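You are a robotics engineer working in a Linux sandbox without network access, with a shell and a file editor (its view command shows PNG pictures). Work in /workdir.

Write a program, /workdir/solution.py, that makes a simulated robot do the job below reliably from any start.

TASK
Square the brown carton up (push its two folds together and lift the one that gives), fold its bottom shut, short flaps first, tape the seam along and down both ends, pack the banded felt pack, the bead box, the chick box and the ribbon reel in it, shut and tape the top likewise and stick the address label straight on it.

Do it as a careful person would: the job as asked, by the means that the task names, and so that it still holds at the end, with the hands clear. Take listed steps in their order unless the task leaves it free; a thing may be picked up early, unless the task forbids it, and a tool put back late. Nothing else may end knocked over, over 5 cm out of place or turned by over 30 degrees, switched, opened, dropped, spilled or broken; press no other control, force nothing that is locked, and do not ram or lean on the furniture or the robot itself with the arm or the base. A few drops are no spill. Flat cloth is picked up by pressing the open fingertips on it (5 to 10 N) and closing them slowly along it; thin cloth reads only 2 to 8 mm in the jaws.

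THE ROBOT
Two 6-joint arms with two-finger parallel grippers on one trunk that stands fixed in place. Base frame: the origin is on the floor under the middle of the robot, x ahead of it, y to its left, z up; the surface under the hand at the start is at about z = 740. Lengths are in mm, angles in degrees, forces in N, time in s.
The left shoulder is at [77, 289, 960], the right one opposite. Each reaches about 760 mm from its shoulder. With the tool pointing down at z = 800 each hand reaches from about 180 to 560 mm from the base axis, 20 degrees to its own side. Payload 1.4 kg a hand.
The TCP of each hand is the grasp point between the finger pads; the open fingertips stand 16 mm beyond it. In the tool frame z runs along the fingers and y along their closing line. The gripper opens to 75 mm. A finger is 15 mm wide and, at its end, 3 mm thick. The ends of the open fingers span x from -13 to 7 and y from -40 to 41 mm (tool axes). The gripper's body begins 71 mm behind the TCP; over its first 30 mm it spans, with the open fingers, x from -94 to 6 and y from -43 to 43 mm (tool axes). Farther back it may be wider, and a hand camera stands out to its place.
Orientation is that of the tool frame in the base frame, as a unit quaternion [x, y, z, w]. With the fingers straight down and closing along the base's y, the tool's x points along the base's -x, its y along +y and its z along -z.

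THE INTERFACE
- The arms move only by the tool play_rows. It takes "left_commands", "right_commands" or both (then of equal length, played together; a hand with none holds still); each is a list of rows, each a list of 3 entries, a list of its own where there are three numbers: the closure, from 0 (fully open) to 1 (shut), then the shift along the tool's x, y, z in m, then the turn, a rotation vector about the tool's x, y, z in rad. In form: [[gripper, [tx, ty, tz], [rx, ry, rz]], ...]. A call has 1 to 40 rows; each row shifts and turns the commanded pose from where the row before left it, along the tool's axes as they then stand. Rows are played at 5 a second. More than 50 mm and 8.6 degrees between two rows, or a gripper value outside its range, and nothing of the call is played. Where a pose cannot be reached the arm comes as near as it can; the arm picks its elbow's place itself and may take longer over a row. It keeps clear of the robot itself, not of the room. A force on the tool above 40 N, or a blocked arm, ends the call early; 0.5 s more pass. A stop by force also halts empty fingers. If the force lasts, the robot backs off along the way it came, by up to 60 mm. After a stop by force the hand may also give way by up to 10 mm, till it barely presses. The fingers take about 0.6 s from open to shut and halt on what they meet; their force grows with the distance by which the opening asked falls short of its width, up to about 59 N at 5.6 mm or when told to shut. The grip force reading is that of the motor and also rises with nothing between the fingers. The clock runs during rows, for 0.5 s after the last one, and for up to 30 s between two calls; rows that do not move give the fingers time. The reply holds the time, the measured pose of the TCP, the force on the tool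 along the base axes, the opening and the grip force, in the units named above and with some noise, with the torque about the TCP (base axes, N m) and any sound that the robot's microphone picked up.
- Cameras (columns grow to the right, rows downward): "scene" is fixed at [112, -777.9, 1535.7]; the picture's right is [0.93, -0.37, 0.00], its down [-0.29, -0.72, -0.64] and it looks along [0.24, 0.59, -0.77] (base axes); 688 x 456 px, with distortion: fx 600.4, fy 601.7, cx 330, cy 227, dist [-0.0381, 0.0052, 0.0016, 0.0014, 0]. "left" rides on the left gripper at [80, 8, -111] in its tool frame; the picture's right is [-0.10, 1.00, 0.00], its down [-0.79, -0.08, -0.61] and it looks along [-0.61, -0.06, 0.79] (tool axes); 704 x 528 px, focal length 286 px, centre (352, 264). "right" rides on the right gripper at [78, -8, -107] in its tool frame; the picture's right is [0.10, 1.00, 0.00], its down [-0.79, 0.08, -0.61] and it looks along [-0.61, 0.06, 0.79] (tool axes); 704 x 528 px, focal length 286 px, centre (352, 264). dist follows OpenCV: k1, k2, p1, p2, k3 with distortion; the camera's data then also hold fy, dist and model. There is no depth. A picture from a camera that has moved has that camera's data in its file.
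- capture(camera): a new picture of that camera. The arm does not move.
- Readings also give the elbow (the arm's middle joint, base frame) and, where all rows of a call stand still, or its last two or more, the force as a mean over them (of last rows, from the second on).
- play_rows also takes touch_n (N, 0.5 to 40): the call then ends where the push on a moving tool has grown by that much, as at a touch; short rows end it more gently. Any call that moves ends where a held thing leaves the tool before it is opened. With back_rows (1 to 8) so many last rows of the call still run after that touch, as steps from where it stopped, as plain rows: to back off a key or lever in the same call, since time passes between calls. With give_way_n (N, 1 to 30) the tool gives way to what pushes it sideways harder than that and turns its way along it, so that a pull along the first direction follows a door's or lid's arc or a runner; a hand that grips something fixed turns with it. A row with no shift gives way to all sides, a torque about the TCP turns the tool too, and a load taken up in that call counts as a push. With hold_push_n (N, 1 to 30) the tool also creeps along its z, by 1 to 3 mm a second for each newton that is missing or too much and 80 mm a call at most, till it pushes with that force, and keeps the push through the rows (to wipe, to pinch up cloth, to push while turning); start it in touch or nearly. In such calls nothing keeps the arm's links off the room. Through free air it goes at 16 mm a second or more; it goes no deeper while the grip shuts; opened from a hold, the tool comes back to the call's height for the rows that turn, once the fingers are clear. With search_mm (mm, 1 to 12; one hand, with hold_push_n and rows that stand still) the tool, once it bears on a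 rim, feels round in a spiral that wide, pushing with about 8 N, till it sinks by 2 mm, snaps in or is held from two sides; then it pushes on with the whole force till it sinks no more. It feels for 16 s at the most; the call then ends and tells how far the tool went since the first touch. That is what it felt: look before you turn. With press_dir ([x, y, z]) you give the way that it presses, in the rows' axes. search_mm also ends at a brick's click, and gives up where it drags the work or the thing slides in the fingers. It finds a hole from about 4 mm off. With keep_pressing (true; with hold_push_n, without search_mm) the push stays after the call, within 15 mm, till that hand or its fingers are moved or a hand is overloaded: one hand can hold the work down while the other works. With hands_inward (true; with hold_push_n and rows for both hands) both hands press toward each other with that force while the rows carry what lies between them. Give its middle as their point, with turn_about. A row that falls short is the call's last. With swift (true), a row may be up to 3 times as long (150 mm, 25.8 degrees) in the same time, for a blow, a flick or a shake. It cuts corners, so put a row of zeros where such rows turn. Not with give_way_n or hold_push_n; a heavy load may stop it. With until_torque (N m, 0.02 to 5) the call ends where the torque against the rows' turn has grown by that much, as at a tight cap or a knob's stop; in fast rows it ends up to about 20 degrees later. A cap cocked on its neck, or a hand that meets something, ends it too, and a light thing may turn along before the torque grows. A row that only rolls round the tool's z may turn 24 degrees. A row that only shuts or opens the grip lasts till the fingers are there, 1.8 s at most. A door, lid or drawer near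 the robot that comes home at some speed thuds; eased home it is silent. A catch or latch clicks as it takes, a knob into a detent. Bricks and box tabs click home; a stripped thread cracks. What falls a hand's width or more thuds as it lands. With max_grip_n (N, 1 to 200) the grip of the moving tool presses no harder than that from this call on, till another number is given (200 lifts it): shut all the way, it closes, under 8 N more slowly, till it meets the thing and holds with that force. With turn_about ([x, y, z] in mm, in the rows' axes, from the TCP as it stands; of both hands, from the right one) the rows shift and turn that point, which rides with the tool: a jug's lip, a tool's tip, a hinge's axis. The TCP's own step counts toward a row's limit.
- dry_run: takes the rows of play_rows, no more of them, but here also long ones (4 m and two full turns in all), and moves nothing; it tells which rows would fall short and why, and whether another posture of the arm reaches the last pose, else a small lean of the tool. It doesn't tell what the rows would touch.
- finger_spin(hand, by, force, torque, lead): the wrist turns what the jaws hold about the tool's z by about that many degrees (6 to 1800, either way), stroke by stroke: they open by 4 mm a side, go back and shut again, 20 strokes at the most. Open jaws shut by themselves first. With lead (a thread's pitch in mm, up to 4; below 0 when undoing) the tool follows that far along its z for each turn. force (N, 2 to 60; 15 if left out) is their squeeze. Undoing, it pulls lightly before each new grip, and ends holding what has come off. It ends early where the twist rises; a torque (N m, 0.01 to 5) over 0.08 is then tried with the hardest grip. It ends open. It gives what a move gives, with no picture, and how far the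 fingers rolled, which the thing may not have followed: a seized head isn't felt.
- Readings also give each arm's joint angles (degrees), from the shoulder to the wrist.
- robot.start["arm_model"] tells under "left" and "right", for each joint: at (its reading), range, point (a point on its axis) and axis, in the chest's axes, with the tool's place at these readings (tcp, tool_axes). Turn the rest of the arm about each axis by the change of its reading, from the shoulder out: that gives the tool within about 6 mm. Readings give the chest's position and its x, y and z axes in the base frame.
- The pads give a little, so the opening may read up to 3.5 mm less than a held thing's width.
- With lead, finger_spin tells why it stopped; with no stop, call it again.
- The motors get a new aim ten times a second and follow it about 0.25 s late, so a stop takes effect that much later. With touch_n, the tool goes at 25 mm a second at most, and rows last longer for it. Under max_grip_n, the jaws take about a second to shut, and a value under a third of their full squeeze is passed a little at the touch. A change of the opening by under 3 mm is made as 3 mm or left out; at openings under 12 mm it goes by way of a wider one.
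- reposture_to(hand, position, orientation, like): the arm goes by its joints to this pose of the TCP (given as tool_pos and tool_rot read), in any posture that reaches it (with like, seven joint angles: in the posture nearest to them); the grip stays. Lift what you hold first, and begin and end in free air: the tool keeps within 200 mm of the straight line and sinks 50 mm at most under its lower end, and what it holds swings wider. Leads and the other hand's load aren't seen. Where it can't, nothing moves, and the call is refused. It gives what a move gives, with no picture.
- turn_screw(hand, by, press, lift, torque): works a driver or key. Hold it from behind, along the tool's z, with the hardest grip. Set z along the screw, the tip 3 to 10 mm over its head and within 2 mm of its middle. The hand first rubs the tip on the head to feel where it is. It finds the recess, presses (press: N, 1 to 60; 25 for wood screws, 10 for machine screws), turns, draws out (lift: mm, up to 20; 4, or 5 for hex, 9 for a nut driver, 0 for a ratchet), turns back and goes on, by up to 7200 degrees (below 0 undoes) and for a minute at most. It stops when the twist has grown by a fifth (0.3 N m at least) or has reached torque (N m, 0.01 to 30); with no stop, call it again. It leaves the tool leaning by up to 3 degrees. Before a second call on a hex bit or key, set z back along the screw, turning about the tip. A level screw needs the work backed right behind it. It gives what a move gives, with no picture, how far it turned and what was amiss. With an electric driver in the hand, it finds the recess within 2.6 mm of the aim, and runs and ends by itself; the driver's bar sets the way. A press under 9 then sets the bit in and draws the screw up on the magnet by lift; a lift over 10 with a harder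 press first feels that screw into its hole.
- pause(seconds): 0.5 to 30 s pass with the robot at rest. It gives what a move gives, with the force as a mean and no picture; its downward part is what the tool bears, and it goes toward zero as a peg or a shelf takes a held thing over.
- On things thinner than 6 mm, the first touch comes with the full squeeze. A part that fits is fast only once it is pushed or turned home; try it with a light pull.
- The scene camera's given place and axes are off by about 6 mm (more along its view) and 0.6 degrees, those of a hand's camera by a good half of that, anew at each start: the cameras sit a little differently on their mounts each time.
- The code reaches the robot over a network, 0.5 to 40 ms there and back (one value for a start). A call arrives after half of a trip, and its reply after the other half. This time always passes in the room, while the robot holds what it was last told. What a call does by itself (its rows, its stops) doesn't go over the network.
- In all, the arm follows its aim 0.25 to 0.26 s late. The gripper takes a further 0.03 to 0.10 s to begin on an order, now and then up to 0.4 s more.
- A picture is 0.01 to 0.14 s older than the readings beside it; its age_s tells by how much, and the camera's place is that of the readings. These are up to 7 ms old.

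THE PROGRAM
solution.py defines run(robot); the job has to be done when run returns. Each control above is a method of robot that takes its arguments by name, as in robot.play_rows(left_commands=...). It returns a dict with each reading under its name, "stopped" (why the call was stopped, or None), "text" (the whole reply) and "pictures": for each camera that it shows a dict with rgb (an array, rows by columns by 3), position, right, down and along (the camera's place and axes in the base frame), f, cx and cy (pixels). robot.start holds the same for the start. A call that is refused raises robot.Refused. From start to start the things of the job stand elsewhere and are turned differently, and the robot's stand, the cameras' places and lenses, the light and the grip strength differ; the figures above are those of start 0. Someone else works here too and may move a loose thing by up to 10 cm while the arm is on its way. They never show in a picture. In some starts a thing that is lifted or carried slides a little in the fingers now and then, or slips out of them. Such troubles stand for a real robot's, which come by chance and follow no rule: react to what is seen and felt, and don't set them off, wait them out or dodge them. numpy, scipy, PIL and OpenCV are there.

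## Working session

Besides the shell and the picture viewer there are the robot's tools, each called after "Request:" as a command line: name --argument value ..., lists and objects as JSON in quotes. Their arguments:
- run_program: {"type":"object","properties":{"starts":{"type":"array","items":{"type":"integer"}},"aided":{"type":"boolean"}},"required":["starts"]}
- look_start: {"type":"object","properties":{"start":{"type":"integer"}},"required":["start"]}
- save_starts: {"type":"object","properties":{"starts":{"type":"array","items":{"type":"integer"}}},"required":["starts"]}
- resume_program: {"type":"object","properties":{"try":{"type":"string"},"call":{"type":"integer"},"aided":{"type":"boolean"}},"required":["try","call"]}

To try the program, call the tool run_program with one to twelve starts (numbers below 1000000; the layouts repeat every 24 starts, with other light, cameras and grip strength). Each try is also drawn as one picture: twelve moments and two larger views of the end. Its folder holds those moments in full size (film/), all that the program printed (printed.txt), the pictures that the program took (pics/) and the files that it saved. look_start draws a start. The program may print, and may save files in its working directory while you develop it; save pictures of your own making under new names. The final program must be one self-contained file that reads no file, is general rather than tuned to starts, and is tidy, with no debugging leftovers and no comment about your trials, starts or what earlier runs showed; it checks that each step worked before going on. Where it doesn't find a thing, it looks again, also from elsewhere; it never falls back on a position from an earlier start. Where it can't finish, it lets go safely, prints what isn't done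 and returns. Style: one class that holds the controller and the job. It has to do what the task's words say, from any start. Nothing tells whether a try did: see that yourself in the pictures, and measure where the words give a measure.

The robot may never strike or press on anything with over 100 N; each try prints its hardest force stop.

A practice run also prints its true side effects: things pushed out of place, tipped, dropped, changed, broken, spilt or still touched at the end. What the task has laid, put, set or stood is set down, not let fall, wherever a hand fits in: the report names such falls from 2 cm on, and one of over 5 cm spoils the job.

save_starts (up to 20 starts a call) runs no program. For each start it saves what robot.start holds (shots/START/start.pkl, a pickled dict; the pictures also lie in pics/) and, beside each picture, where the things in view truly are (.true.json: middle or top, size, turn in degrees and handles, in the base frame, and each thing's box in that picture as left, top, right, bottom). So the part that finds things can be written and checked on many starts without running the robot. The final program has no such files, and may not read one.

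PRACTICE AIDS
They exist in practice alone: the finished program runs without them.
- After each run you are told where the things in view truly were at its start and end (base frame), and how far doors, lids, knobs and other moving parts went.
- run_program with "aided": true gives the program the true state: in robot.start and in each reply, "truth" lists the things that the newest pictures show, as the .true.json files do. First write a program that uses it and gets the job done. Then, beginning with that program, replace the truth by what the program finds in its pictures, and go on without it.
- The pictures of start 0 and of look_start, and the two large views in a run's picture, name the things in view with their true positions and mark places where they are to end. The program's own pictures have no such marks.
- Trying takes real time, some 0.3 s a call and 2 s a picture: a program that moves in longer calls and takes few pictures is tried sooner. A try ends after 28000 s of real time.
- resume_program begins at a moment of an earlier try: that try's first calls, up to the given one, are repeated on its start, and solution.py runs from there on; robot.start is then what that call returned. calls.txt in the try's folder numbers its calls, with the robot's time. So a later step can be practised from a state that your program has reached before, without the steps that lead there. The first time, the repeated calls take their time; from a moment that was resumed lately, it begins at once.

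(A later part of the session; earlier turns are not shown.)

```bash
cd /workdir; cat exp.py; cat kin.py; cat solution.py; cat fake.py; cat tile.py
```

```text
from lib import *
def square(g,back=(90,),FMAX=18,tilt=24,snap=False):
    t=g.truth['brown carton']; c=A(*t['centre']); c[2]=740; e=rot(Z,t['yaw'])@X; n=np.cross(Z,e)
    k0=np.tan(np.radians(tilt)); sn=np.sin(np.radians(tilt))
    RL=frame(-Z+e*k0,-n); RR=frame(-Z-e*k0,-n)
    L=c-110*e; Rr=c+260*e
    wl,wr=4.0/sn-6,9.2/sn-6
    sl=np.sign(RL[:,1]@e); sr=-np.sign(RR[:,1]@e)
    PL=A(-3,sl*(wl/2+3),16); PR=A(-3,sr*(wr/2+3),16)   # foremost edges
    jgo(g,left=[at(L-12*e+Z*60,RL,PL,g=1-wl/75),at(L-12*e+Z*25,RL,PL)],right=[at(Rr+12*e+Z*60,RR,PR,g=1-wr/75),at(Rr+12*e+Z*25,RR,PR)],tag='above')
    g.move(left=at(L-12*e-Z*9,RL,PL),right=at(Rr+12*e-Z*2,RR,PR),mm=6,tag='table')
    z={'left':tip(g,'left',PL)[2]-740,'right':tip(g,'right',PR)[2]-740-8.7}; print(z)
    def pose(F,th,Fz=0):
        P=c+(110+150*np.cos(np.radians(th)))*e+Z*(150*np.sin(np.radians(th))+3.5); d=unit(P-L-3.5*Z)
        k=np.clip((th-20)/70,0,1.3)
        return (loaded('left',at(L+Z*z['left'],frame(-Z+e*(k0+.8*k)+.15*k*n,-n),PL),F*(d@e)*e-Z*3,PL),loaded('right',at(P+Z*z['right'],frame(-Z-e*k0+.45*k*n,-n),PR),-F*d+Fz*Z,PR))
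    def hold(seq,tag):
        w=[pose(*s) for s in seq]
        g.move(left=[a for a,b in w],right=[b for a,b in w],mm=8,deg=2.5,tag=tag)
        print('   tips',f1(tip(g,'left',PL)),f1(tip(g,'right',PR)),g.carton())
    hold([(0,2,-3),(3,2,-3),(6,2,-2)],'touch')
    if snap: g.snap('left','a0'); g.snap('right','a1')
    hold([(12,2),(FMAX,2,1),(FMAX,5,1),(FMAX,9,1)],'push')
    hold([(14,13,1),(9,20),(6,30),(4,45),(4,60)],'lift')
    hold([(4,a) for a in(70,80,90,98,105)],'over')
    hold([(3,100),(2,90),(1,84)],'ease')
    g.by('right',40*e+25*Z,mm=10); g.by('left',-25*e+10*Z,mm=10)
    return c,e,n

from kin import *
def box_pose(g):
    "centre and axes (x long, y back->front wall, z bottom->top) from the truth"
    T=g.truth; th=[T[k]['now'] for k in('brown carton left wall','brown carton right wall') if k in T and k in g.fresh]; th=th[0] if th else 90
    ct,st=np.cos(np.radians(th)),np.sin(np.radians(th)); M=[];W=[]
    wall={'front':A(-75*ct,75*st+1.75,0),'back':A(75*ct,-75*st-1.75,0),'left':A(-110-1.75*st,-1.75*ct,0),'right':A(110+1.75*st,1.75*ct,0)}
    for k,p in wall.items():
        nm='brown carton' if k=='front' else 'brown carton %s wall'%k
        if nm in g.fresh: M.append(p); W.append(T[nm]['centre'])
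        for end,s in(('top',1),('bottom',-1)):
            nm='brown carton %s %s flap'%(k,end)
            if nm in g.fresh: M.append(p+Z*s*(48 if k in('front','back') else 44.9)); W.append(T[nm]['pivot'])
    M,W=np.array(M),np.array(W,float); r,res=Rot.align_vectors(W-W.mean(0),M-M.mean(0)); R=r.as_matrix()
    if res>4 or len(M)<4: print('   box_pose: n',len(M),'res %.1f'%res)
    return W.mean(0)-R@M.mean(0),R
def show(g,name=None,cam='scene'):
    g.snap(cam,name); c,B=box_pose(g); print('   BOX',f0(c),'x',f2(B[:,0]),'z',f2(B[:,2]),g.carton().split('|')[0].strip()); return c,B
def level(B):
    "nearest orientation that has one axis vertical"
    k=np.argmax(np.abs(B[2])); v=B[:,k]*np.sign(B[2,k]); return Rot.align_vectors([Z],[v])[0].as_matrix()@B
HALF=A(113.5,78.5,124)
def rest_height(B,half=HALF): return 740+np.abs(B[2])@half
def carry(g,c,B,hands,path,F=6,mm=10,deg=3,tag='carry',weight=.9,out=30):
    "hands: h->(contact point, inward normal (box frame), tool point, opening, [R per knot]); path: [(c,B)]"
    def way(h,k,f,back=0,fz=0,up=0):
        P,N,pt,w,Rs=hands[h]; ck,Bk=path[k]; return loaded(h,at(ck+Bk@(P-back*N)+up*Z,Rs[k],pt,g=1-w/75),f*Bk@N+fz*Z,pt)
    jgo(g,**{h:[way(h,0,0,out,up=90),way(h,0,0,out)] for h in hands},tag=tag+' near')
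    g.move(**{h:[way(h,0,0,4),way(h,0,1),way(h,0,F)] for h in hands},mm=6,deg=2,tag=tag+' squeeze')
    n=len(path)
    for ks in(range(1,n//2+1),range(n//2+1,n)):
        g.move(**{h:[way(h,k,F,fz=weight/2*(k<n-1)) for k in ks] for h in hands},mm=mm,deg=deg,tag=tag)
        cb,Bb=show(g,'%s%d'%(tag,ks[-1])); print('      err',f0(cb-path[ks[-1]][0]),f0(np.degrees(Rot.from_matrix(Bb@path[ks[-1]][1].T).as_rotvec())))
    g.move(**{h:[way(h,n-1,F,fz=-.5),way(h,n-1,0,3),way(h,n-1,0,out)] for h in hands},mm=6,deg=2,tag=tag+' release')
def quarter(g,c,B,axis,sgn,P,c1,g0,g1,a0,camdir,w=60,tilt=40,pit=10,half0=HALF,half1=HALF,F=6,tag='q'):
    "axis: box-frame inward normal of the left hand's wall; P: point in the wall's plane"
    d=B@axis; t=np.linspace(0,1,11); path=[]
    for u in t:
        Bk=rot(d,sgn*90*u)@B; ck=c+(A(*c1[:2],0)-c*A(1,1,0))*u; ck[2]=rest_height(Bk)+(14*np.sin(np.pi*u)**.4 if 0<u<1 else 0)+(rest_height(Bk,half0)-rest_height(Bk))*(1-u)+(rest_height(Bk,half1)-rest_height(Bk))*u; path.append((ck,Bk))
    RL=[]
    for u,(ck,Bk) in zip(t,path):
        x=rot(d,a0)@Bk@camdir; gam=np.radians(g0+(g1-g0)*u); RL.append(frame(d*np.cos(gam)+x*np.sin(gam),x))
    n=np.cross(Z,d); RR=frame(-Z-d*np.tan(np.radians(tilt))+n*np.tan(np.radians(pit)),-n); D=np.abs(axis)@HALF
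    sr=-np.sign(RR[:,1]@d)
    carry(g,c,B,{'left':(P-axis*D,axis,A(-10,0,16),w,RL),'right':(P+axis*D,-axis,A(0,3*sr,16),0,[RR]*len(t))},path,F=F,tag=tag)
import numpy as np
from scipy.spatial.transform import Rotation
from lib import CAL,SIDE,L1,L2,L3,BEND,OFF,LO,HI,A,X,Y,Z
def turn(axis,deg):
    "rotation matrices; axis (...,3) and deg (...) broadcast"
    axis=np.asarray(axis,float); k=axis/np.linalg.norm(axis,axis=-1,keepdims=True); a=np.radians(deg)[...,None,None] if np.ndim(deg) else np.radians(deg)
    K=np.cross(np.eye(3),k[...,None,:])
    return np.eye(3)+np.sin(a)*K+(1-np.cos(a))*(K@K)
def nrm(v): return v/np.linalg.norm(v,axis=-1,keepdims=True)
def app(R,v): return (R@np.asarray(v,float)[...,None])[...,0]
def frames(z,x):
    z,x=np.broadcast_arrays(nrm(np.asarray(z,float)),np.asarray(x,float)); x=nrm(x-z*(x*z).sum(-1,keepdims=True)); return np.stack([x,np.cross(z,x),z],-1)
def vfk(h,q):
    s=SIDE[h]; q=np.moveaxis(q+CAL[h][0],-1,0); Rz=turn(Z,-s*q[0]); out=Rz[...,0]
    def link(l,a): a=np.radians(a)[...,None]; return l*(np.sin(a)*out+np.cos(a)*Z)
    p2=A(60,300*s,960)+CAL[h][1]+20*out; p3=p2+link(L1,q[1]); p4=p3+link(L2,q[1]+q[2]-BEND); w=p4+link(L3,q[1]+q[2]+q[3])
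    R4=Rz@turn(Y,q[1]+q[2]+q[3]); R=R4@turn(X,-s*(q[4]-90))@turn(Z,-s*q[5])
    return w+R@OFF,R,(p2,p3,p4,w,R4)
def vik(h,p,R):
    s=SIDE[h]; w=p-R@OFF-A(60,300*s,960)-CAL[h][1]; az=np.degrees(np.arctan2(w[...,1],w[...,0])); M=turn(Z,-az)@R; z=M[...,2]
    pit=np.degrees(np.arctan2(z[...,0],z[...,2])); pit=np.where(pit<-60,pit+360,pit); a5=np.degrees(np.arcsin(np.clip(-z[...,1],-1,1)))
    N=turn(X,-a5)@turn(Y,-pit)@M; a6=np.degrees(np.arctan2(N[...,1,0],N[...,0,0]))
    r=np.hypot(w[...,0],w[...,1])-20-L3*np.sin(np.radians(pit)); u=w[...,2]-L3*np.cos(np.radians(pit)); d=np.hypot(r,u)
    c=np.clip((d*d-L1*L1-L2*L2)/(2*L1*L2),-1,1); e=np.degrees(np.arccos(c)); q2=np.degrees(np.arctan2(r,u)-np.arctan2(L2*np.sqrt(1-c*c),L1+L2*c))
    q=np.stack([-s*az,q2,e+BEND,pit-q2-e-BEND,90-s*a5,-s*a6],-1)-CAL[h][0]
    return q,np.minimum(np.minimum(q-LO,HI-q).min(-1),(L1+L2-2-d)/1.5)
def hand_points(w):
    pts=[]
    for z,x0,t in((16,-10,3),(0,-28,7),(-18,-51,12),(-35,-72,19),(-52,-94,27),(-70,-94,27)):
        for x in np.linspace(x0,7,2+int((7-x0)/30)): pts+=[(x,s*(w/2+t),z,0) for s in(1,-1)]
    pts+=[(x,y,z,0) for x in(-94,-44,6) for y in(-45,0,45) for z in(-72,-101)]
    pts+=[(-44,0,z,33) for z in(-115,-140,-166)]+[(x,0,-119,r) for x,r in((10,9),(35,9),(58,9),(88,22))]
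    return np.array(pts,float)
NTIP=4
def spheres(h,q,w):
    p,R,(p2,p3,p4,wc,R4)=vfk(h,q); H=hand_points(w)
    arm=[wc+R4@A(-60,0,0),wc+R4@A(-55,0,-45),p4]+[p4+(p3-p4)*t for t in(.2,.4,.6,.8,1)]+[p3+(p2-p3)*t for t in(.25,.5)]
    return np.concatenate([p[...,None,:]+H[:,:3]@np.swapaxes(R,-1,-2),np.stack(arm,-2)],-2),np.r_[H[:,3],42,32,42,[38]*5,40,40]
def gaps(S,box):
    (P,r),(c,R,hf)=S,box; d=np.abs((P-np.asarray(c)[...,None,:])@R)-hf
    return np.linalg.norm(np.maximum(d,0),axis=-1)+np.minimum(d.max(-1),0)-r
def between(S,T): return (np.linalg.norm(S[0][...,:,None,:]-T[0][...,None,:,:],axis=-1)-S[1][:,None]-T[1]).min((-1,-2))
PLAT=(A(-20,0,600),np.eye(3),A(150,400,295))
def grid(**kw):
    return dict(zip(kw,[a.ravel() for a in np.meshgrid(*[np.asarray(v,float) for v in kw.values()],indexing='ij')]))
import sys; sys.path.insert(0,'/workdir')
from lib import *
from exp import *
def run(robot):
    g=Rig(robot,CAL1)
    c,e,n=square(g)
    jgo(g,left=[(g.cmd['left'][0]+A(0,40,100),g.cmd['left'][1]),(A(330,170,930),down(-30,20))],right=[(A(300,-380,960),down(0,10))],tag='clear')
    c,B=show(g,'A')
"kinematic mock: python3 fake.py START [file]"
import sys,pickle,json,os,runpy,glob
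sys.path.insert(0,'/workdir'); k=int(sys.argv[1]); f=os.path.abspath(sys.argv[2] if len(sys.argv)>2 else 'solution.py')
os.makedirs('/tmp/fk',exist_ok=True); os.chdir('/tmp/fk')
from lib import *
import lib
class Fake:
    class Refused(Exception): pass
    def __init__(s):
        s.start=pickle.load(open('/workdir/shots/%d/start.pkl'%k,'rb')); T={}
        for j in glob.glob('/workdir/shots/%d/pics/*.true.json'%k):
            for t in json.load(open(j))['things']: T[t['name']]=t
        s.start['truth']=list(T.values()); s.r=dict(s.start); s.r['stopped']=None
        s.P={h:fk0(h,np.delete(np.array(s.start[h+'_joint angles'],float),2)) for h in SIDE}
    def play_rows(s,**kw):
        r=dict(s.r); r['stopped']=None; r.pop('pictures',None); r.pop('arm_model',None)
        for h in SIDE:
            for i,(g,t,w) in enumerate(kw.get(h+'_commands',[])):
                assert np.linalg.norm(t)<=.05 and np.linalg.norm(w)<=.1501,(t,w)
                p,R=s.P[h]; p=p+R@A(*t)*1000; R=R@Rot.from_rotvec(w).as_matrix(); q,m=ik0(h,p,R)
                if m<0: r[h+' hand out of reach']=(i,f0(p),q); break
                s.P[h]=(p,R); r[h+'_joint angles']=list(np.insert(q,2,0)); r[h+'_grip_width']=75*(1-g); r[h+'_tool_pos']=p; r[h+'_tool_rot']=Rot.from_matrix(R).as_quat()
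                p1,R1=fk(h,q)
                if 'touch_n' in kw and (p1+R1@TIP)[2]<740: r['stopped']="stopped in row %d row's line asked"%(i+1); break
        r['t']+=.5+.2*max(len(kw.get(h+'_commands',[])) for h in SIDE); s.r={a:b for a,b in r.items() if 'reach' not in a}; return r
    def pause(s,seconds): return s.r
    def capture(s,camera): return dict(s.r,pictures={camera:dict(s.start['pictures'][camera])})
runpy.run_path(f)['run'](Fake())
import sys,cv2,numpy as np
# tile.py out cols scale files...
out,cols,sc=sys.argv[1],int(sys.argv[2]),float(sys.argv[3])
ims=[]
for f in sys.argv[4:]:
    crop=None
    if ':' in f: f,c=f.split(':'); crop=list(map(int,c.split(',')))
    im=cv2.imread(f)
    if im is None: print('missing',f); continue
    if crop: im=im[crop[1]:crop[3],crop[0]:crop[2]]
    im=np.clip(255*(im/255.)**0.8,0,255).astype(np.uint8)
    im=cv2.resize(im,None,fx=sc,fy=sc,interpolation=cv2.INTER_CUBIC if sc>1 else cv2.INTER_AREA)
    cv2.putText(im,f.split('/')[-1][:-4],(4,14),0,0.5,(0,255,255),1); ims.append(im)
H=max(i.shape[0] for i in ims); W=max(i.shape[1] for i in ims)
rows=-(-len(ims)//cols); G=np.zeros((rows*H,cols*W,3),np.uint8)
for k,i in enumerate(ims): G[k//cols*H:k//cols*H+i.shape[0],k%cols*W:k%cols*W+i.shape[1]]=i
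cv2.imwrite('/workdir/v/'+out+'.png',G)
```

View /workdir/start0/pics/000_scene.png

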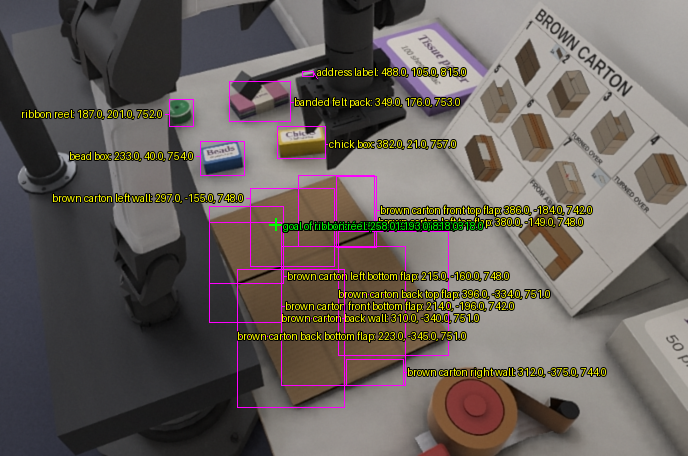

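View /workdir/v/lay.png

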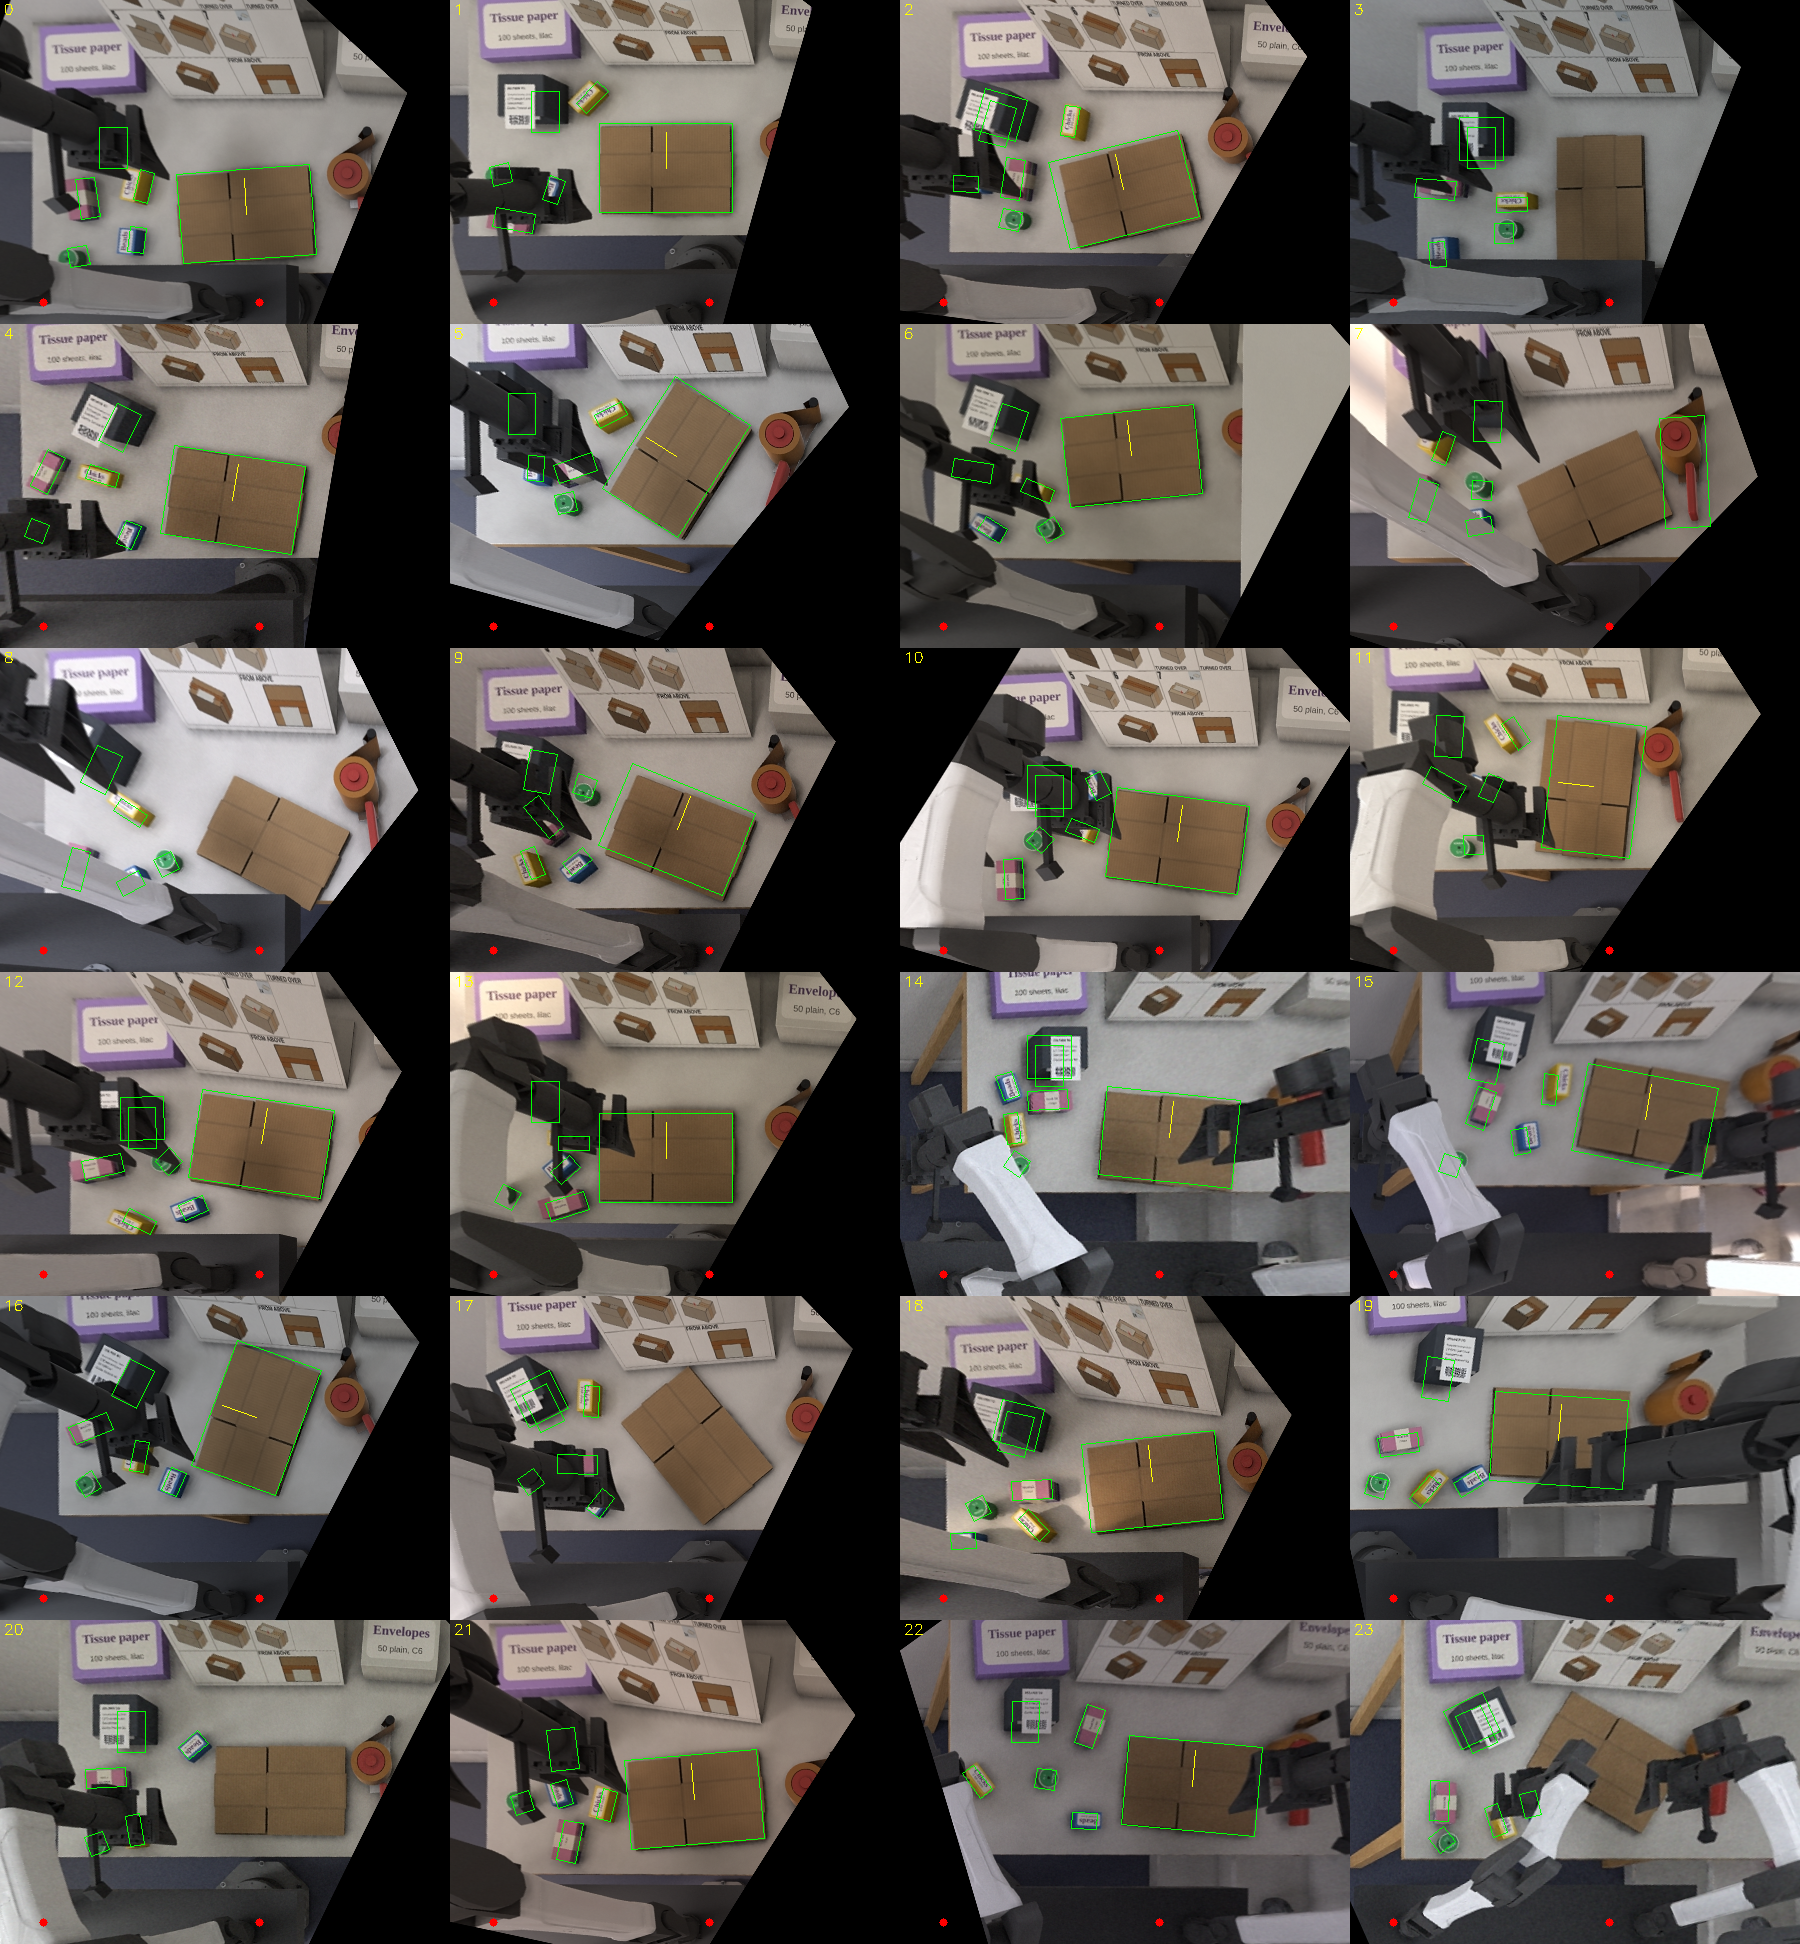

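```bash
cd /workdir; ls runs/019_start1 runs/004_start0; cat runs/019_start1/log.txt; cat runs/019_start1/calls.txt; python3 -c "
import json
for t in json.load(open('shots/1/pics/000_scene.true.json'))['things']: print(t)
"
```

```text
runs/004_start0:
b0.pkl
b0.png
c0.pkl
c0.png
c1.pkl
c1.png
c2.pkl
c2.png
calls.txt
film
film.png
g0.pkl
g0.png
g1.pkl
g1.png
g2.pkl
g2.png
g3.pkl
g3.png
g4.pkl
g4.png
g5.pkl
g5.png
g6.pkl
g6.png
l0.pkl
l0.png
l1.pkl
l1.png
pics
printed.txt
solution.py

runs/019_start1:
A.pkl
A.png
calls.txt
film
film.png
log.txt
pics
printed.txt
raw.pk
solution.py
   3.6 above L p[430 29 782] e[0.1 0.8 4.6] 0.5° F[0 -1 0] w4.1 R p[431 -395 780] e[0.7 -1.2 4.6] 0.6° F[0 -0 1] w17.0 
   5.3 table L p[431 29 751] e[0.9 0.5 6.9] 0.4° F[-1 1 3] w4.1 R p[430 -394 759] e[0.2 -0.3 11.1] 0.5° F[-2 0 4] w17.0 
{'left': np.float64(-2.1704015863554105), 'right': np.float64(0.25008903906500635)}
   7.4 touch L p[430 11 751] e[2.3 19.2 -1.3] 4.0° F[-0 4 1] w3.7 R p[430 -381 760] e[6.2 -27.9 0.7] 5.6° F[-3 -5 3] w16.6 
   tips [433.3 0.1 738.6] [432.8 -364.4 749.7]         lw:2 rw:2 | [433 -106 742] yaw -90.0 tilt 0
  10.5 push L p[430 7 752] e[4.7 73.4 -33.4] 16.1° F[0 17 2] w3.0 R p[428 -376 776] e[15.4 -82.8 -26.8] 18.5° F[1 -17 0] w15.5 
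   tips [433.2 -4.1 740.1] [431.4 -359.3 765.9]         lw:8 rw:8 | [433 -106 742] yaw -90.0 tilt 0
  14.8 lift L p[430 17 749] e[7.0 4.3 7.9] 1.0° F[-0 3 4] w3.3 R p[428 -309 882] e[7.7 -18.4 0.7] 4.1° F[2 -4 2] w16.6 
   tips [433.7 2.7 740.4] [434.9 -293.1 873.1]         lw:59 rw:59 | [434 -105 743] yaw -90.0 tilt 1
  19.0 over L p[429 20 747] e[8.0 2.5 12.8] 1.5° F[0 3 4] w4.1 R p[421 -182 897] e[8.3 -0.7 6.9] 1.7° F[1 -0 3] w17.0 
   tips [433.8 4.6 741.7] [430.6 -166.2 889.9]         lw:111 rw:111 | [434 -105 745] yaw -90.0 tilt 2
  21.5 ease L p[430 20 747] e[7.4 -4.1 15.3] 3.3° F[1 1 3] w3.7 R p[422 -242 904] e[-0.3 1.7 4.2] 0.6° F[-2 -1 0] w17.0 
   tips [434.4 4.7 740.8] [430.6 -225.6 896.4]         lw:88 rw:88 | [434 -105 744] yaw -89.0 tilt 1
  23.0  R p[422 -282 924] e[-0.4 1.1 -1.1] 0.4° F[1 -0 -0] w17.0 
  24.1  L p[424 42 748] e[1.8 -7.1 6.3] 2.0° F[1 -1 0] w4.1 
  27.4 clear L p[332 169 929] e[1.7 -0.5 -0.5] 0.8° F[1 0 2] w4.1 R p[299 -378 960] e[-1.2 1.7 0.4] 0.2° F[-0 -0 -1] w17.0 
   BOX [430 -157 800] x [-0.02 -1.00 -0.00] z [1.00 -0.02 -0.00] lw:48 rw:48
1 3.6 s play_rows
2 5.3 s play_rows
3 7.4 s play_rows
4 10.5 s play_rows
5 14.8 s play_rows
6 19.0 s play_rows
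7 21.5 s play_rows
8 23.0 s play_rows
9 24.1 s play_rows
10 27.4 s play_rows
11 27.4 s capture
{'name': 'brown carton', 'centre': [433.0, -105.0, 742.0], 'size': [220.0, 96.0, 4.0], 'yaw': -90.0, 'tilt': 0, 'foot_top_z': [740.0, 743.0]}
{'name': 'banded felt pack', 'centre': [288.0, 242.0, 753.0], 'size': [111.0, 53.0, 26.0], 'yaw': 80.0, 'tilt': 0, 'foot_top_z': [740.0, 766.0], 'box': [188, 126, 209, 170]}
{'name': 'brown carton inside', 'top': [391.0, -105.0, 818.0], 'size': [208.0, 138.0], 'yaw': -90.0}
{'name': 'bead box', 'centre': [372.0, 131.0, 754.0], 'size': [70.0, 45.0, 28.0], 'yaw': 160.0, 'tilt': 0, 'foot_top_z': [740.0, 768.0], 'box': [244, 168, 269, 183]}
{'name': 'chick box', 'centre': [629.0, 25.0, 757.0], 'size': [85.0, 40.0, 35.0], 'yaw': 136.0, 'tilt': 0, 'foot_top_z': [740.0, 775.0], 'box': [361, 167, 409, 205]}
{'name': 'ribbon reel', 'centre': [415.0, 279.0, 752.0], 'size': [54.0, 54.0, 24.0], 'yaw': 103.0, 'tilt': 0, 'foot_top_z': [740.0, 764.0], 'box': [251, 113, 268, 121]}
{'name': 'address label', 'centre': [588.0, 155.0, 815.0], 'size': [76.0, 114.0, 0.0], 'yaw': -90.0, 'tilt': 0, 'foot_top_z': [814.0, 816.0], 'box': [316, 109, 379, 144]}
{'name': 'brown carton left bottom flap', 'centre': [351.0, -70.0, 748.0], 'handles': [[321.0, -94.0, 749.0]], 'moves': 'turns', 'axis': [0.0, -1.0, 0.03], 'pivot': [389.0, -70.0, 748.0], 'now': 0.0, 'shut_open': [90.0, 0.0], 'box': [233, 224, 289, 294]}
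{'name': 'brown carton front bottom flap', 'centre': [347.0, -105.0, 742.0], 'handles': [[317.0, -69.0, 742.0]], 'moves': 'turns', 'axis': [0.0, 1.0, 0.0], 'pivot': [385.0, -105.0, 742.0], 'now': 0.0, 'shut_open': [90.0, 0.0], 'box': [231, 233, 286, 297]}
{'name': 'brown carton left wall', 'centre': [433.0, -70.0, 748.0], 'moves': 'turns', 'axis': [-1.0, 0.0, 0.0], 'pivot': [433.0, -145.0, 749.0], 'now': 2.0, 'shut_open': [90.0, 0.0], 'box': [271, 213, 337, 284]}
{'name': 'brown carton back bottom flap', 'centre': [347.0, -255.0, 751.0], 'handles': [[317.0, -291.0, 751.0]], 'moves': 'turns', 'axis': [0.0, -1.0, 0.0], 'pivot': [385.0, -255.0, 751.0], 'now': 0.0, 'shut_open': [90.0, 0.0], 'box': [245, 286, 318, 414]}
{'name': 'brown carton back wall', 'centre': [433.0, -255.0, 751.0], 'moves': 'turns', 'axis': [-1.0, 0.0, 0.0], 'pivot': [433.0, -365.0, 749.0], 'now': 178.0, 'shut_open': [90.0, 0.0], 'box': [286, 272, 379, 404]}
{'name': 'brown carton right bottom flap', 'centre': [351.0, -290.0, 744.0], 'handles': [[321.0, -266.0, 744.0]], 'moves': 'turns', 'axis': [0.0, 1.0, -0.03], 'pivot': [389.0, -290.0, 744.0], 'now': -0.0, 'shut_open': [90.0, 0.0], 'box': [274, 401, 318, 415]}
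{'name': 'brown carton left top flap', 'centre': [515.0, -70.0, 748.0], 'handles': [[545.0, -70.0, 748.0]], 'moves': 'turns', 'axis': [0.0, 1.0, -0.03], 'pivot': [477.0, -70.0, 748.0], 'now': 0.0, 'shut_open': [90.0, 0.0], 'box': [316, 206, 376, 272]}
{'name': 'brown carton front top flap', 'centre': [519.0, -105.0, 742.0], 'handles': [[549.0, -105.0, 742.0]], 'moves': 'turns', 'axis': [0.0, -1.0, 0.0], 'pivot': [481.0, -105.0, 742.0], 'now': 0.0, 'shut_open': [90.0, 0.0], 'box': [339, 206, 377, 274]}
{'name': 'brown carton right wall', 'centre': [433.0, -290.0, 744.0], 'moves': 'turns', 'axis': [-1.0, 0.0, 0.0], 'pivot': [433.0, -215.0, 743.0], 'now': 2.0, 'shut_open': [90.0, 0.0], 'box': [322, 388, 376, 404]}
```

View /workdir/runs/004_start0/b0.png

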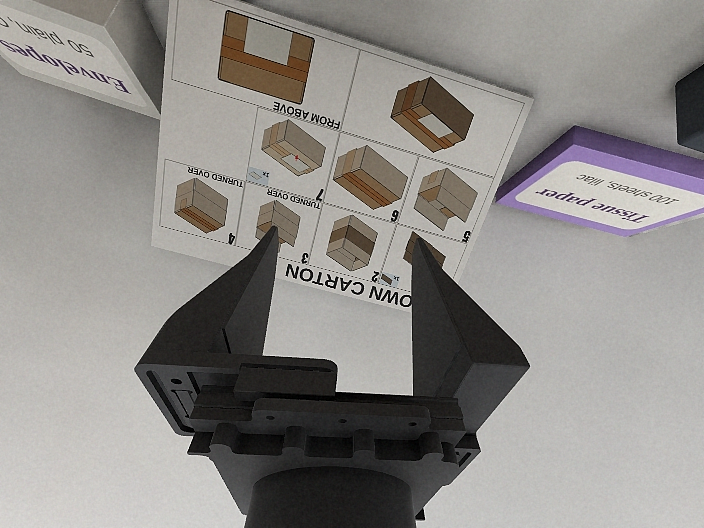

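```bash
cd /workdir; R=runs/004_start0; python3 tile.py g 3 0.8 $R/g0.png $R/g1.png $R/g2.png $R/g3.png $R/g4.png $R/g5.png $R/g6.png $R/l0.png $R/l1.png; cat runs/019_start1/printed.txt | head -30
```

```text
(no output)
```

View /workdir/v/g.png

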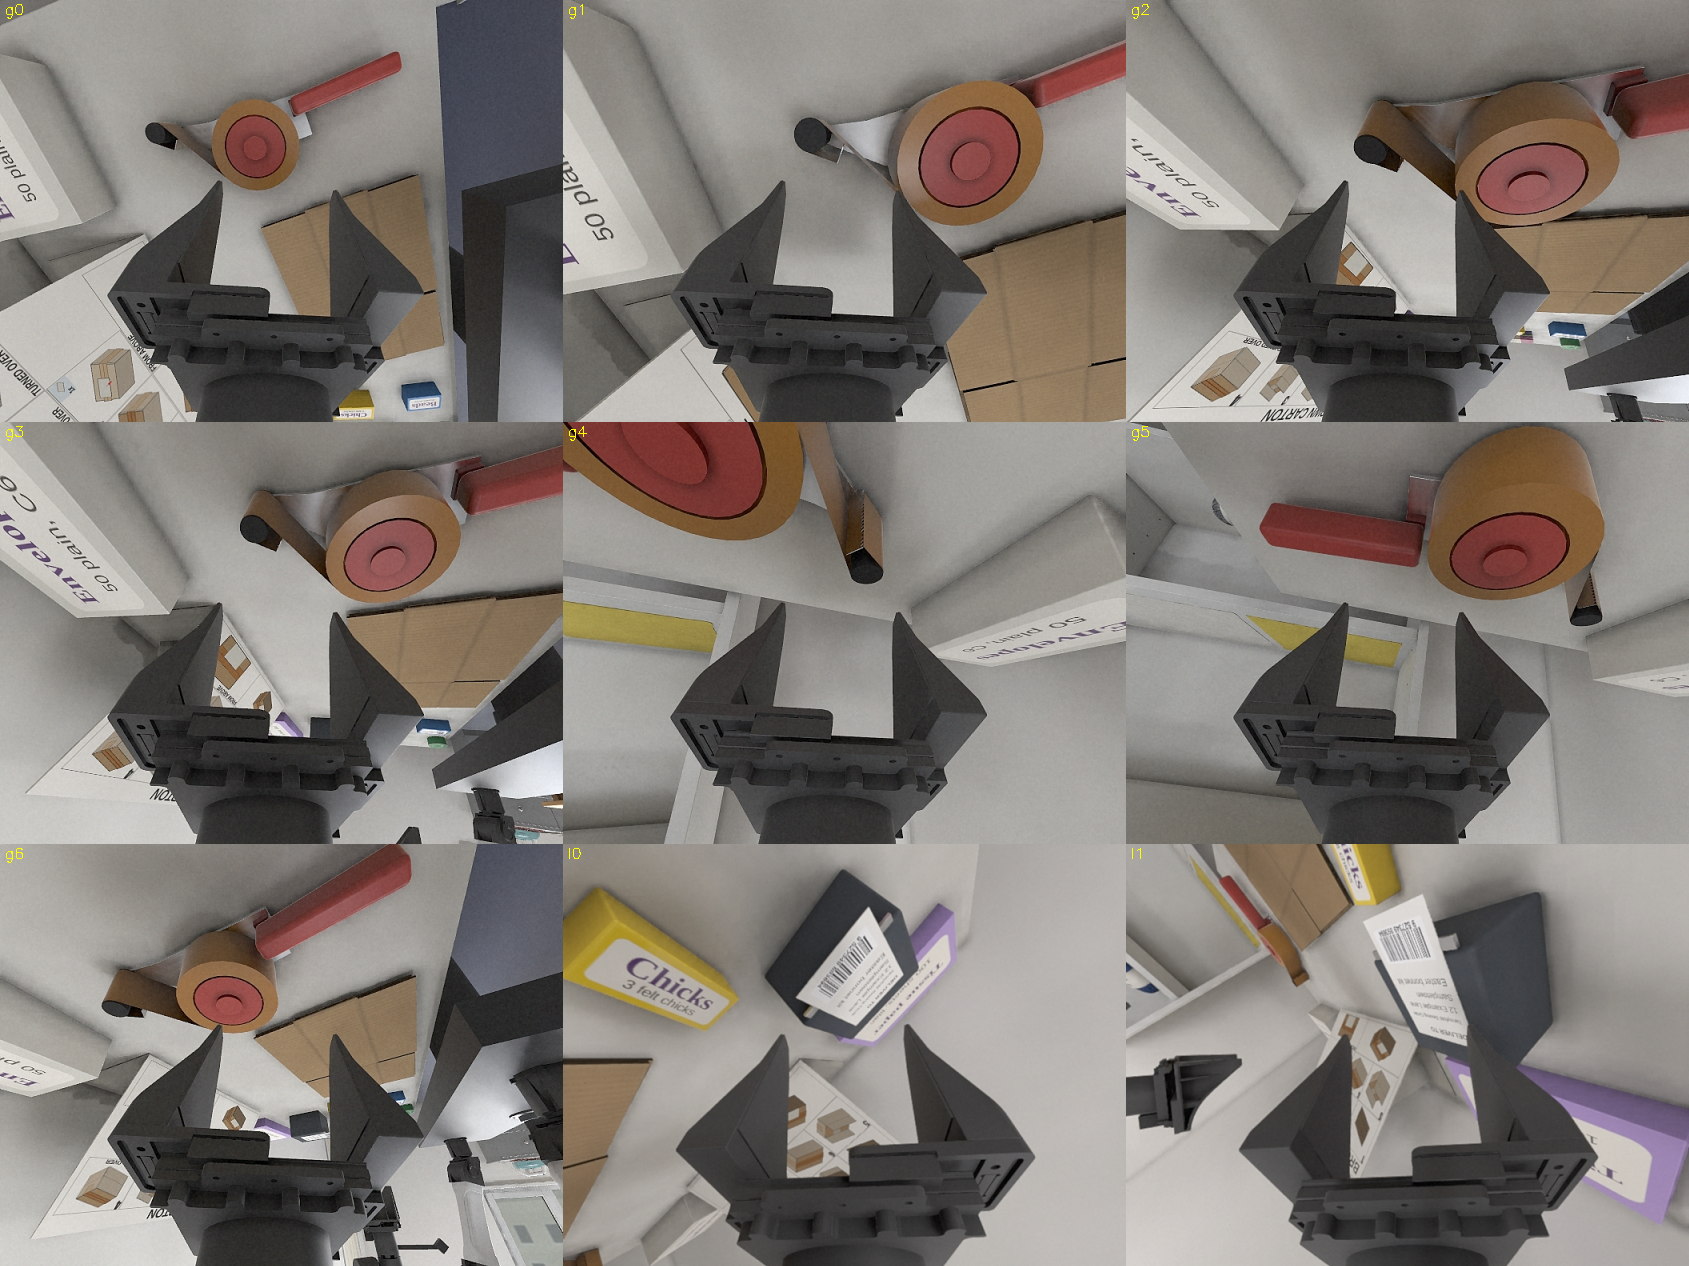

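```bash
cd /workdir; python3 - <<'E'
s=open('lib.py').read()
s=s.replace("""s.verbose=True; s.fresh=set(s.truth)
""","""s.verbose=True; s.fresh=set(s.truth); s.mem={}
        f='/workdir/st/%s.pk'%s.key()
        if s.r['t']>0 and os.path.exists(f): s.cmd,s.grip,s.mem,s.truth=pickle.load(open(f,'rb'))
        elif s.r['t']>0: print('no saved state')
    def key(s): return '%.1f_%.1f_%.1f'%(s.r['t'],s.r['left_tool_pos'][0],s.r['right_tool_pos'][1])
    def save(s): pickle.dump((s.cmd,s.grip,s.mem,s.truth),open('/workdir/st/%s.pk'%s.key(),'wb'))
""")
s=s.replace("import numpy as np, cv2,","import os,numpy as np, cv2,")
s=s.replace("""                if s.r['stopped']: return s.r['stopped']
""","""                s.save()
                if s.r['stopped']: return s.r['stopped']
            s.save()
""")
open('lib.py','w').write(s)
s=open('exp.py').read()
s=s.replace("""    hold([(4,a) for a in(70,80,90,98,105)],'over')
    hold([(3,100),(2,90),(1,84)],'ease')
    g.by('right',40*e+25*Z,mm=10); g.by('left',-25*e+10*Z,mm=10)
""","""    g.mem.update(c=c,e=e,n=n)
    hold([(4,a) for a in(70,80,90,98,105)],'over')
""")
open('exp.py','w').write(s)
E
mkdir -p st
cat > solution.py <<'E'
import sys; sys.path.insert(0,'/workdir')
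from lib import *
from exp import *
def run(robot):
    g=Rig(robot,CAL1)
    c,e,n=square(g)
    R=g.cmd['right'][1]
    g.by('right',10*e+40*Z,mm=30); g.by('right',60*e,mm=30)
    show(g,'A0'); robot.pause(seconds=5); show(g,'A1')
E
python3 fake.py 1 2>&1 | grep -E "!!|Error|reach"
```

```text
(no output)
```

Request:
run_program --starts '[1]' --aided true

```text
start 1: the program ran to its end; ended at 26 s after 11 calls; force stops 0; side effects: post carton left is still touched; picture: runs/020_start1/film.png
truly, at the start (base frame, mm): brown carton middle [433.0, -105.0, 742.0], turned -90.0 degrees; banded felt pack middle [288.0, 242.0, 753.0], turned 80.0 degrees; brown carton inside top [391.0, -105.0, 818.0], turned -90.0 degrees; bead box middle [372.0, 131.0, 754.0], turned 160.0 degrees; chick box middle [629.0, 25.0, 757.0], turned 136.0 degrees; ribbon reel middle [415.0, 279.0, 752.0], turned 103.0 degrees; address label middle [588.0, 155.0, 815.0], turned -90.0 degrees; brown carton left bottom flap middle [351.0, -70.0, 748.0], turned to 0.0 degrees (shut 90.0, open 0.0); brown carton front bottom flap middle [347.0, -105.0, 742.0], turned to 0.0 degrees (shut 90.0, open 0.0); brown carton left wall middle [433.0, -70.0, 748.0], turned to 2.0 degrees (shut 90.0, open 0.0); brown carton back bottom flap middle [347.0, -255.0, 751.0], turned to 0.0 degrees (shut 90.0, open 0.0); brown carton back wall middle [433.0, -255.0, 751.0], turned to 178.0 degrees (shut 90.0, open 0.0); brown carton right bottom flap middle [351.0, -290.0, 744.0], turned to -0.0 degrees (shut 90.0, open 0.0); brown carton left top flap middle [515.0, -70.0, 748.0], turned to 0.0 degrees (shut 90.0, open 0.0); brown carton front top flap middle [519.0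, -105.0, 742.0], turned to 0.0 degrees (shut 90.0, open 0.0); brown carton right wall middle [433.0, -290.0, 744.0], turned to 2.0 degrees (shut 90.0, open 0.0)
truly, at the end (base frame, mm): brown carton middle [427.0, -104.0, 743.0], turned -93.0 degrees; banded felt pack middle [288.0, 242.0, 753.0], turned 80.0 degrees; brown carton inside top [385.0, -103.0, 820.0], turned -93.0 degrees; bead box middle [372.0, 131.0, 754.0], turned 160.0 degrees; chick box middle [629.0, 25.0, 757.0], turned 136.0 degrees; ribbon reel middle [415.0, 279.0, 752.0], turned 103.0 degrees; address label middle [588.0, 155.0, 815.0], turned -90.0 degrees; brown carton left wall middle [430.0, -46.0, 802.0], turned to 46.1 degrees (shut 90.0, open 0.0); brown carton back wall middle [422.0, -210.0, 854.0], turned to 133.9 degrees (shut 90.0, open 0.0); brown carton back bottom flap middle [336.0, -205.0, 854.0], turned to 0.0 degrees (shut 90.0, open 0.0); brown carton left top flap middle [512.0, -50.0, 802.0], turned to 0.0 degrees (shut 90.0, open 0.0); brown carton left bottom flap middle [348.0, -42.0, 802.0], turned to 0.0 degrees (shut 90.0, open 0.0); brown carton back top flap middle [508.0, -214.0, 854.0], turned to 0.0 degrees (shut 90.0, open 0.0); brown carton right wall middle [419.0, -268.0, 796.0], turned to 46.1 degrees (shut 90.0, open 0.0); brown carton front top flap middle [513.0, -109.0, 743.0], turned to 0.0 degrees (shut 90.0, open 0.0); brown carton front bottom flap middle [341.0, -100.0, 744.0], turned to 0.4 degrees (shut 90.0, open 0.0)
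truly, parts that move: brown carton left bottom flap turns from 90 (shut) to 0 (open) degrees: 0 at the start, 0 to 0 on the way, 0 at the end; brown carton front bottom flap turns from 90 (shut) to 0 (open) degrees: 0 at the start, 0 to 0.4 on the way, 0.4 at the end; brown carton left wall turns from 90 (shut) to 0 (open) degrees: 2 at the start, 2 to 111 on the way, 46.1 at the end; brown carton back bottom flap turns from 90 (shut) to 0 (open) degrees: 0 at the start, 0 to 0 on the way, 0 at the end; brown carton back wall turns from 90 (shut) to 0 (open) degrees: 178 at the start, 69 to 178 on the way, 133.9 at the end; brown carton right bottom flap turns from 90 (shut) to 0 (open) degrees: -0 at the start, -0 to -0 on the way, -0 at the end; brown carton left top flap turns from 90 (shut) to 0 (open) degrees: 0 at the start, 0 to 0 on the way, 0 at the end; brown carton front top flap turns from 90 (shut) to 0 (open) degrees: 0 at the start, 0 to 0 on the way, 0 at the end
```

```bash
cd /workdir; R=$(./last.sh); echo $R; tail -n 8 $R/log.txt; cat $R/calls.txt | tail -n 8
```

```text
/workdir/runs/020_start1
  14.9 lift L p[429 18 749] e[6.4 4.9 7.8] 0.9° F[0 4 5] w3.3 R p[428 -309 883] e[7.6 -17.8 1.0] 4.3° F[1 -4 2] w16.6 
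   tips [433.2 3.3 740.2] [434.8 -292.5 873.4]         lw:59 rw:59 | [433 -105 743] yaw -90.0 tilt 1
  19.1 over L p[429 21 747] e[7.5 3.0 12.6] 1.2° F[-1 4 5] w4.1 R p[421 -182 897] e[8.0 -0.2 7.0] 1.7° F[-0 -0 2] w17.0 
   tips [433.3 5.0 741.5] [430.3 -165.7 890.0]         lw:111 rw:111 | [433 -104 745] yaw -90.0 tilt 2
  20.0  R p[411 -191 926] e[-2.1 0.9 -3.3] 0.6° F[1 -0 -1] w17.0 
  20.9  R p[411 -251 930] e[-1.9 0.8 0.4] 0.7° F[-1 0 0] w17.0 
   BOX [425 -155 801] x [-0.05 -1.00 -0.02] z [1.00 -0.05 -0.00] lw:48 rw:48
   BOX [425 -157 799] x [-0.05 -1.00 -0.01] z [1.00 -0.05 -0.00] lw:46 rw:46
4 10.6 s play_rows
5 14.9 s play_rows
6 19.1 s play_rows
7 20.0 s play_rows
8 20.9 s play_rows
9 20.9 s capture
10 26.4 s pause
11 26.4 s capture
```

```bash
cd /workdir; cat > solution.py <<'E'
import sys; sys.path.insert(0,'/workdir')
from lib import *
from exp import *
def run(robot):
    g=Rig(robot,CAL1); c,e,n=[g.mem[k] for k in 'cen']
    RR=g.pose('right')[1]
    def P(th,d=0): return c+(110+150*np.cos(np.radians(th))+d)*e+Z*(150*np.sin(np.radians(th))+5)
    jgo(g,left=[(g.cmd['left'][0]+A(0,60,60),g.cmd['left'][1]),(A(330,250,930),down(-30,20))],tag='clear')
    show(g)
    for top in (125,140,155,170):
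        g.go('right',at(P(90,-25)+Z*20,RR,g=1),tag='up')
        show(g)
        th=g.truth['brown carton left wall']['now']
        g.go('right',at(P(th,25)+Z*30,RR,g=1),at(P(th,10)-Z*25,RR),tag='side')
        g.go('right',*[at(P(a,-4)-Z*6,RR) for a in np.arange(th,top+1,5)],mm=15,tag='push %d'%top)
        show(g,'p%d'%top)
        g.go('right',at(P(top,0)+Z*130,RR),mm=30,tag='off')
        show(g)
        break
E
cat > solution.py <<'E'
import sys; sys.path.insert(0,'/workdir')
from lib import *
from exp import *
def run(robot):
    g=Rig(robot,CAL1); c,e,n=[g.mem[k] for k in 'cen']
    RR=g.pose('right')[1]; PR=A(-3,0,16)
    def P(th,d=0): return c+(110+150*np.cos(np.radians(th))+d)*e+Z*(150*np.sin(np.radians(th))+5)
    jgo(g,left=[(g.cmd['left'][0]+A(0,60,60),g.cmd['left'][1]),(A(330,250,930),down(-30,20))],tag='clear')
    show(g)
    p0=g.cmd['right'][0]; d=p0-P(108)
    for top in (120,130,140,150,160):
        g.go('right',*[(P(a)+d-Z*3,RR) for a in np.arange(108,top+1,4)],mm=12,tag='push %d'%top)
        show(g,'p%d'%top)
        g.go('right',*[(P(a)+d,RR) for a in np.arange(top,59,-5)],mm=12,tag='back')
        show(g)
        g.go('right',*[(P(a)+d,RR) for a in np.arange(60,108,6)],mm=15,tag='fwd')
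E
python3 - <<'E'
E
```

```text
(no output)
```

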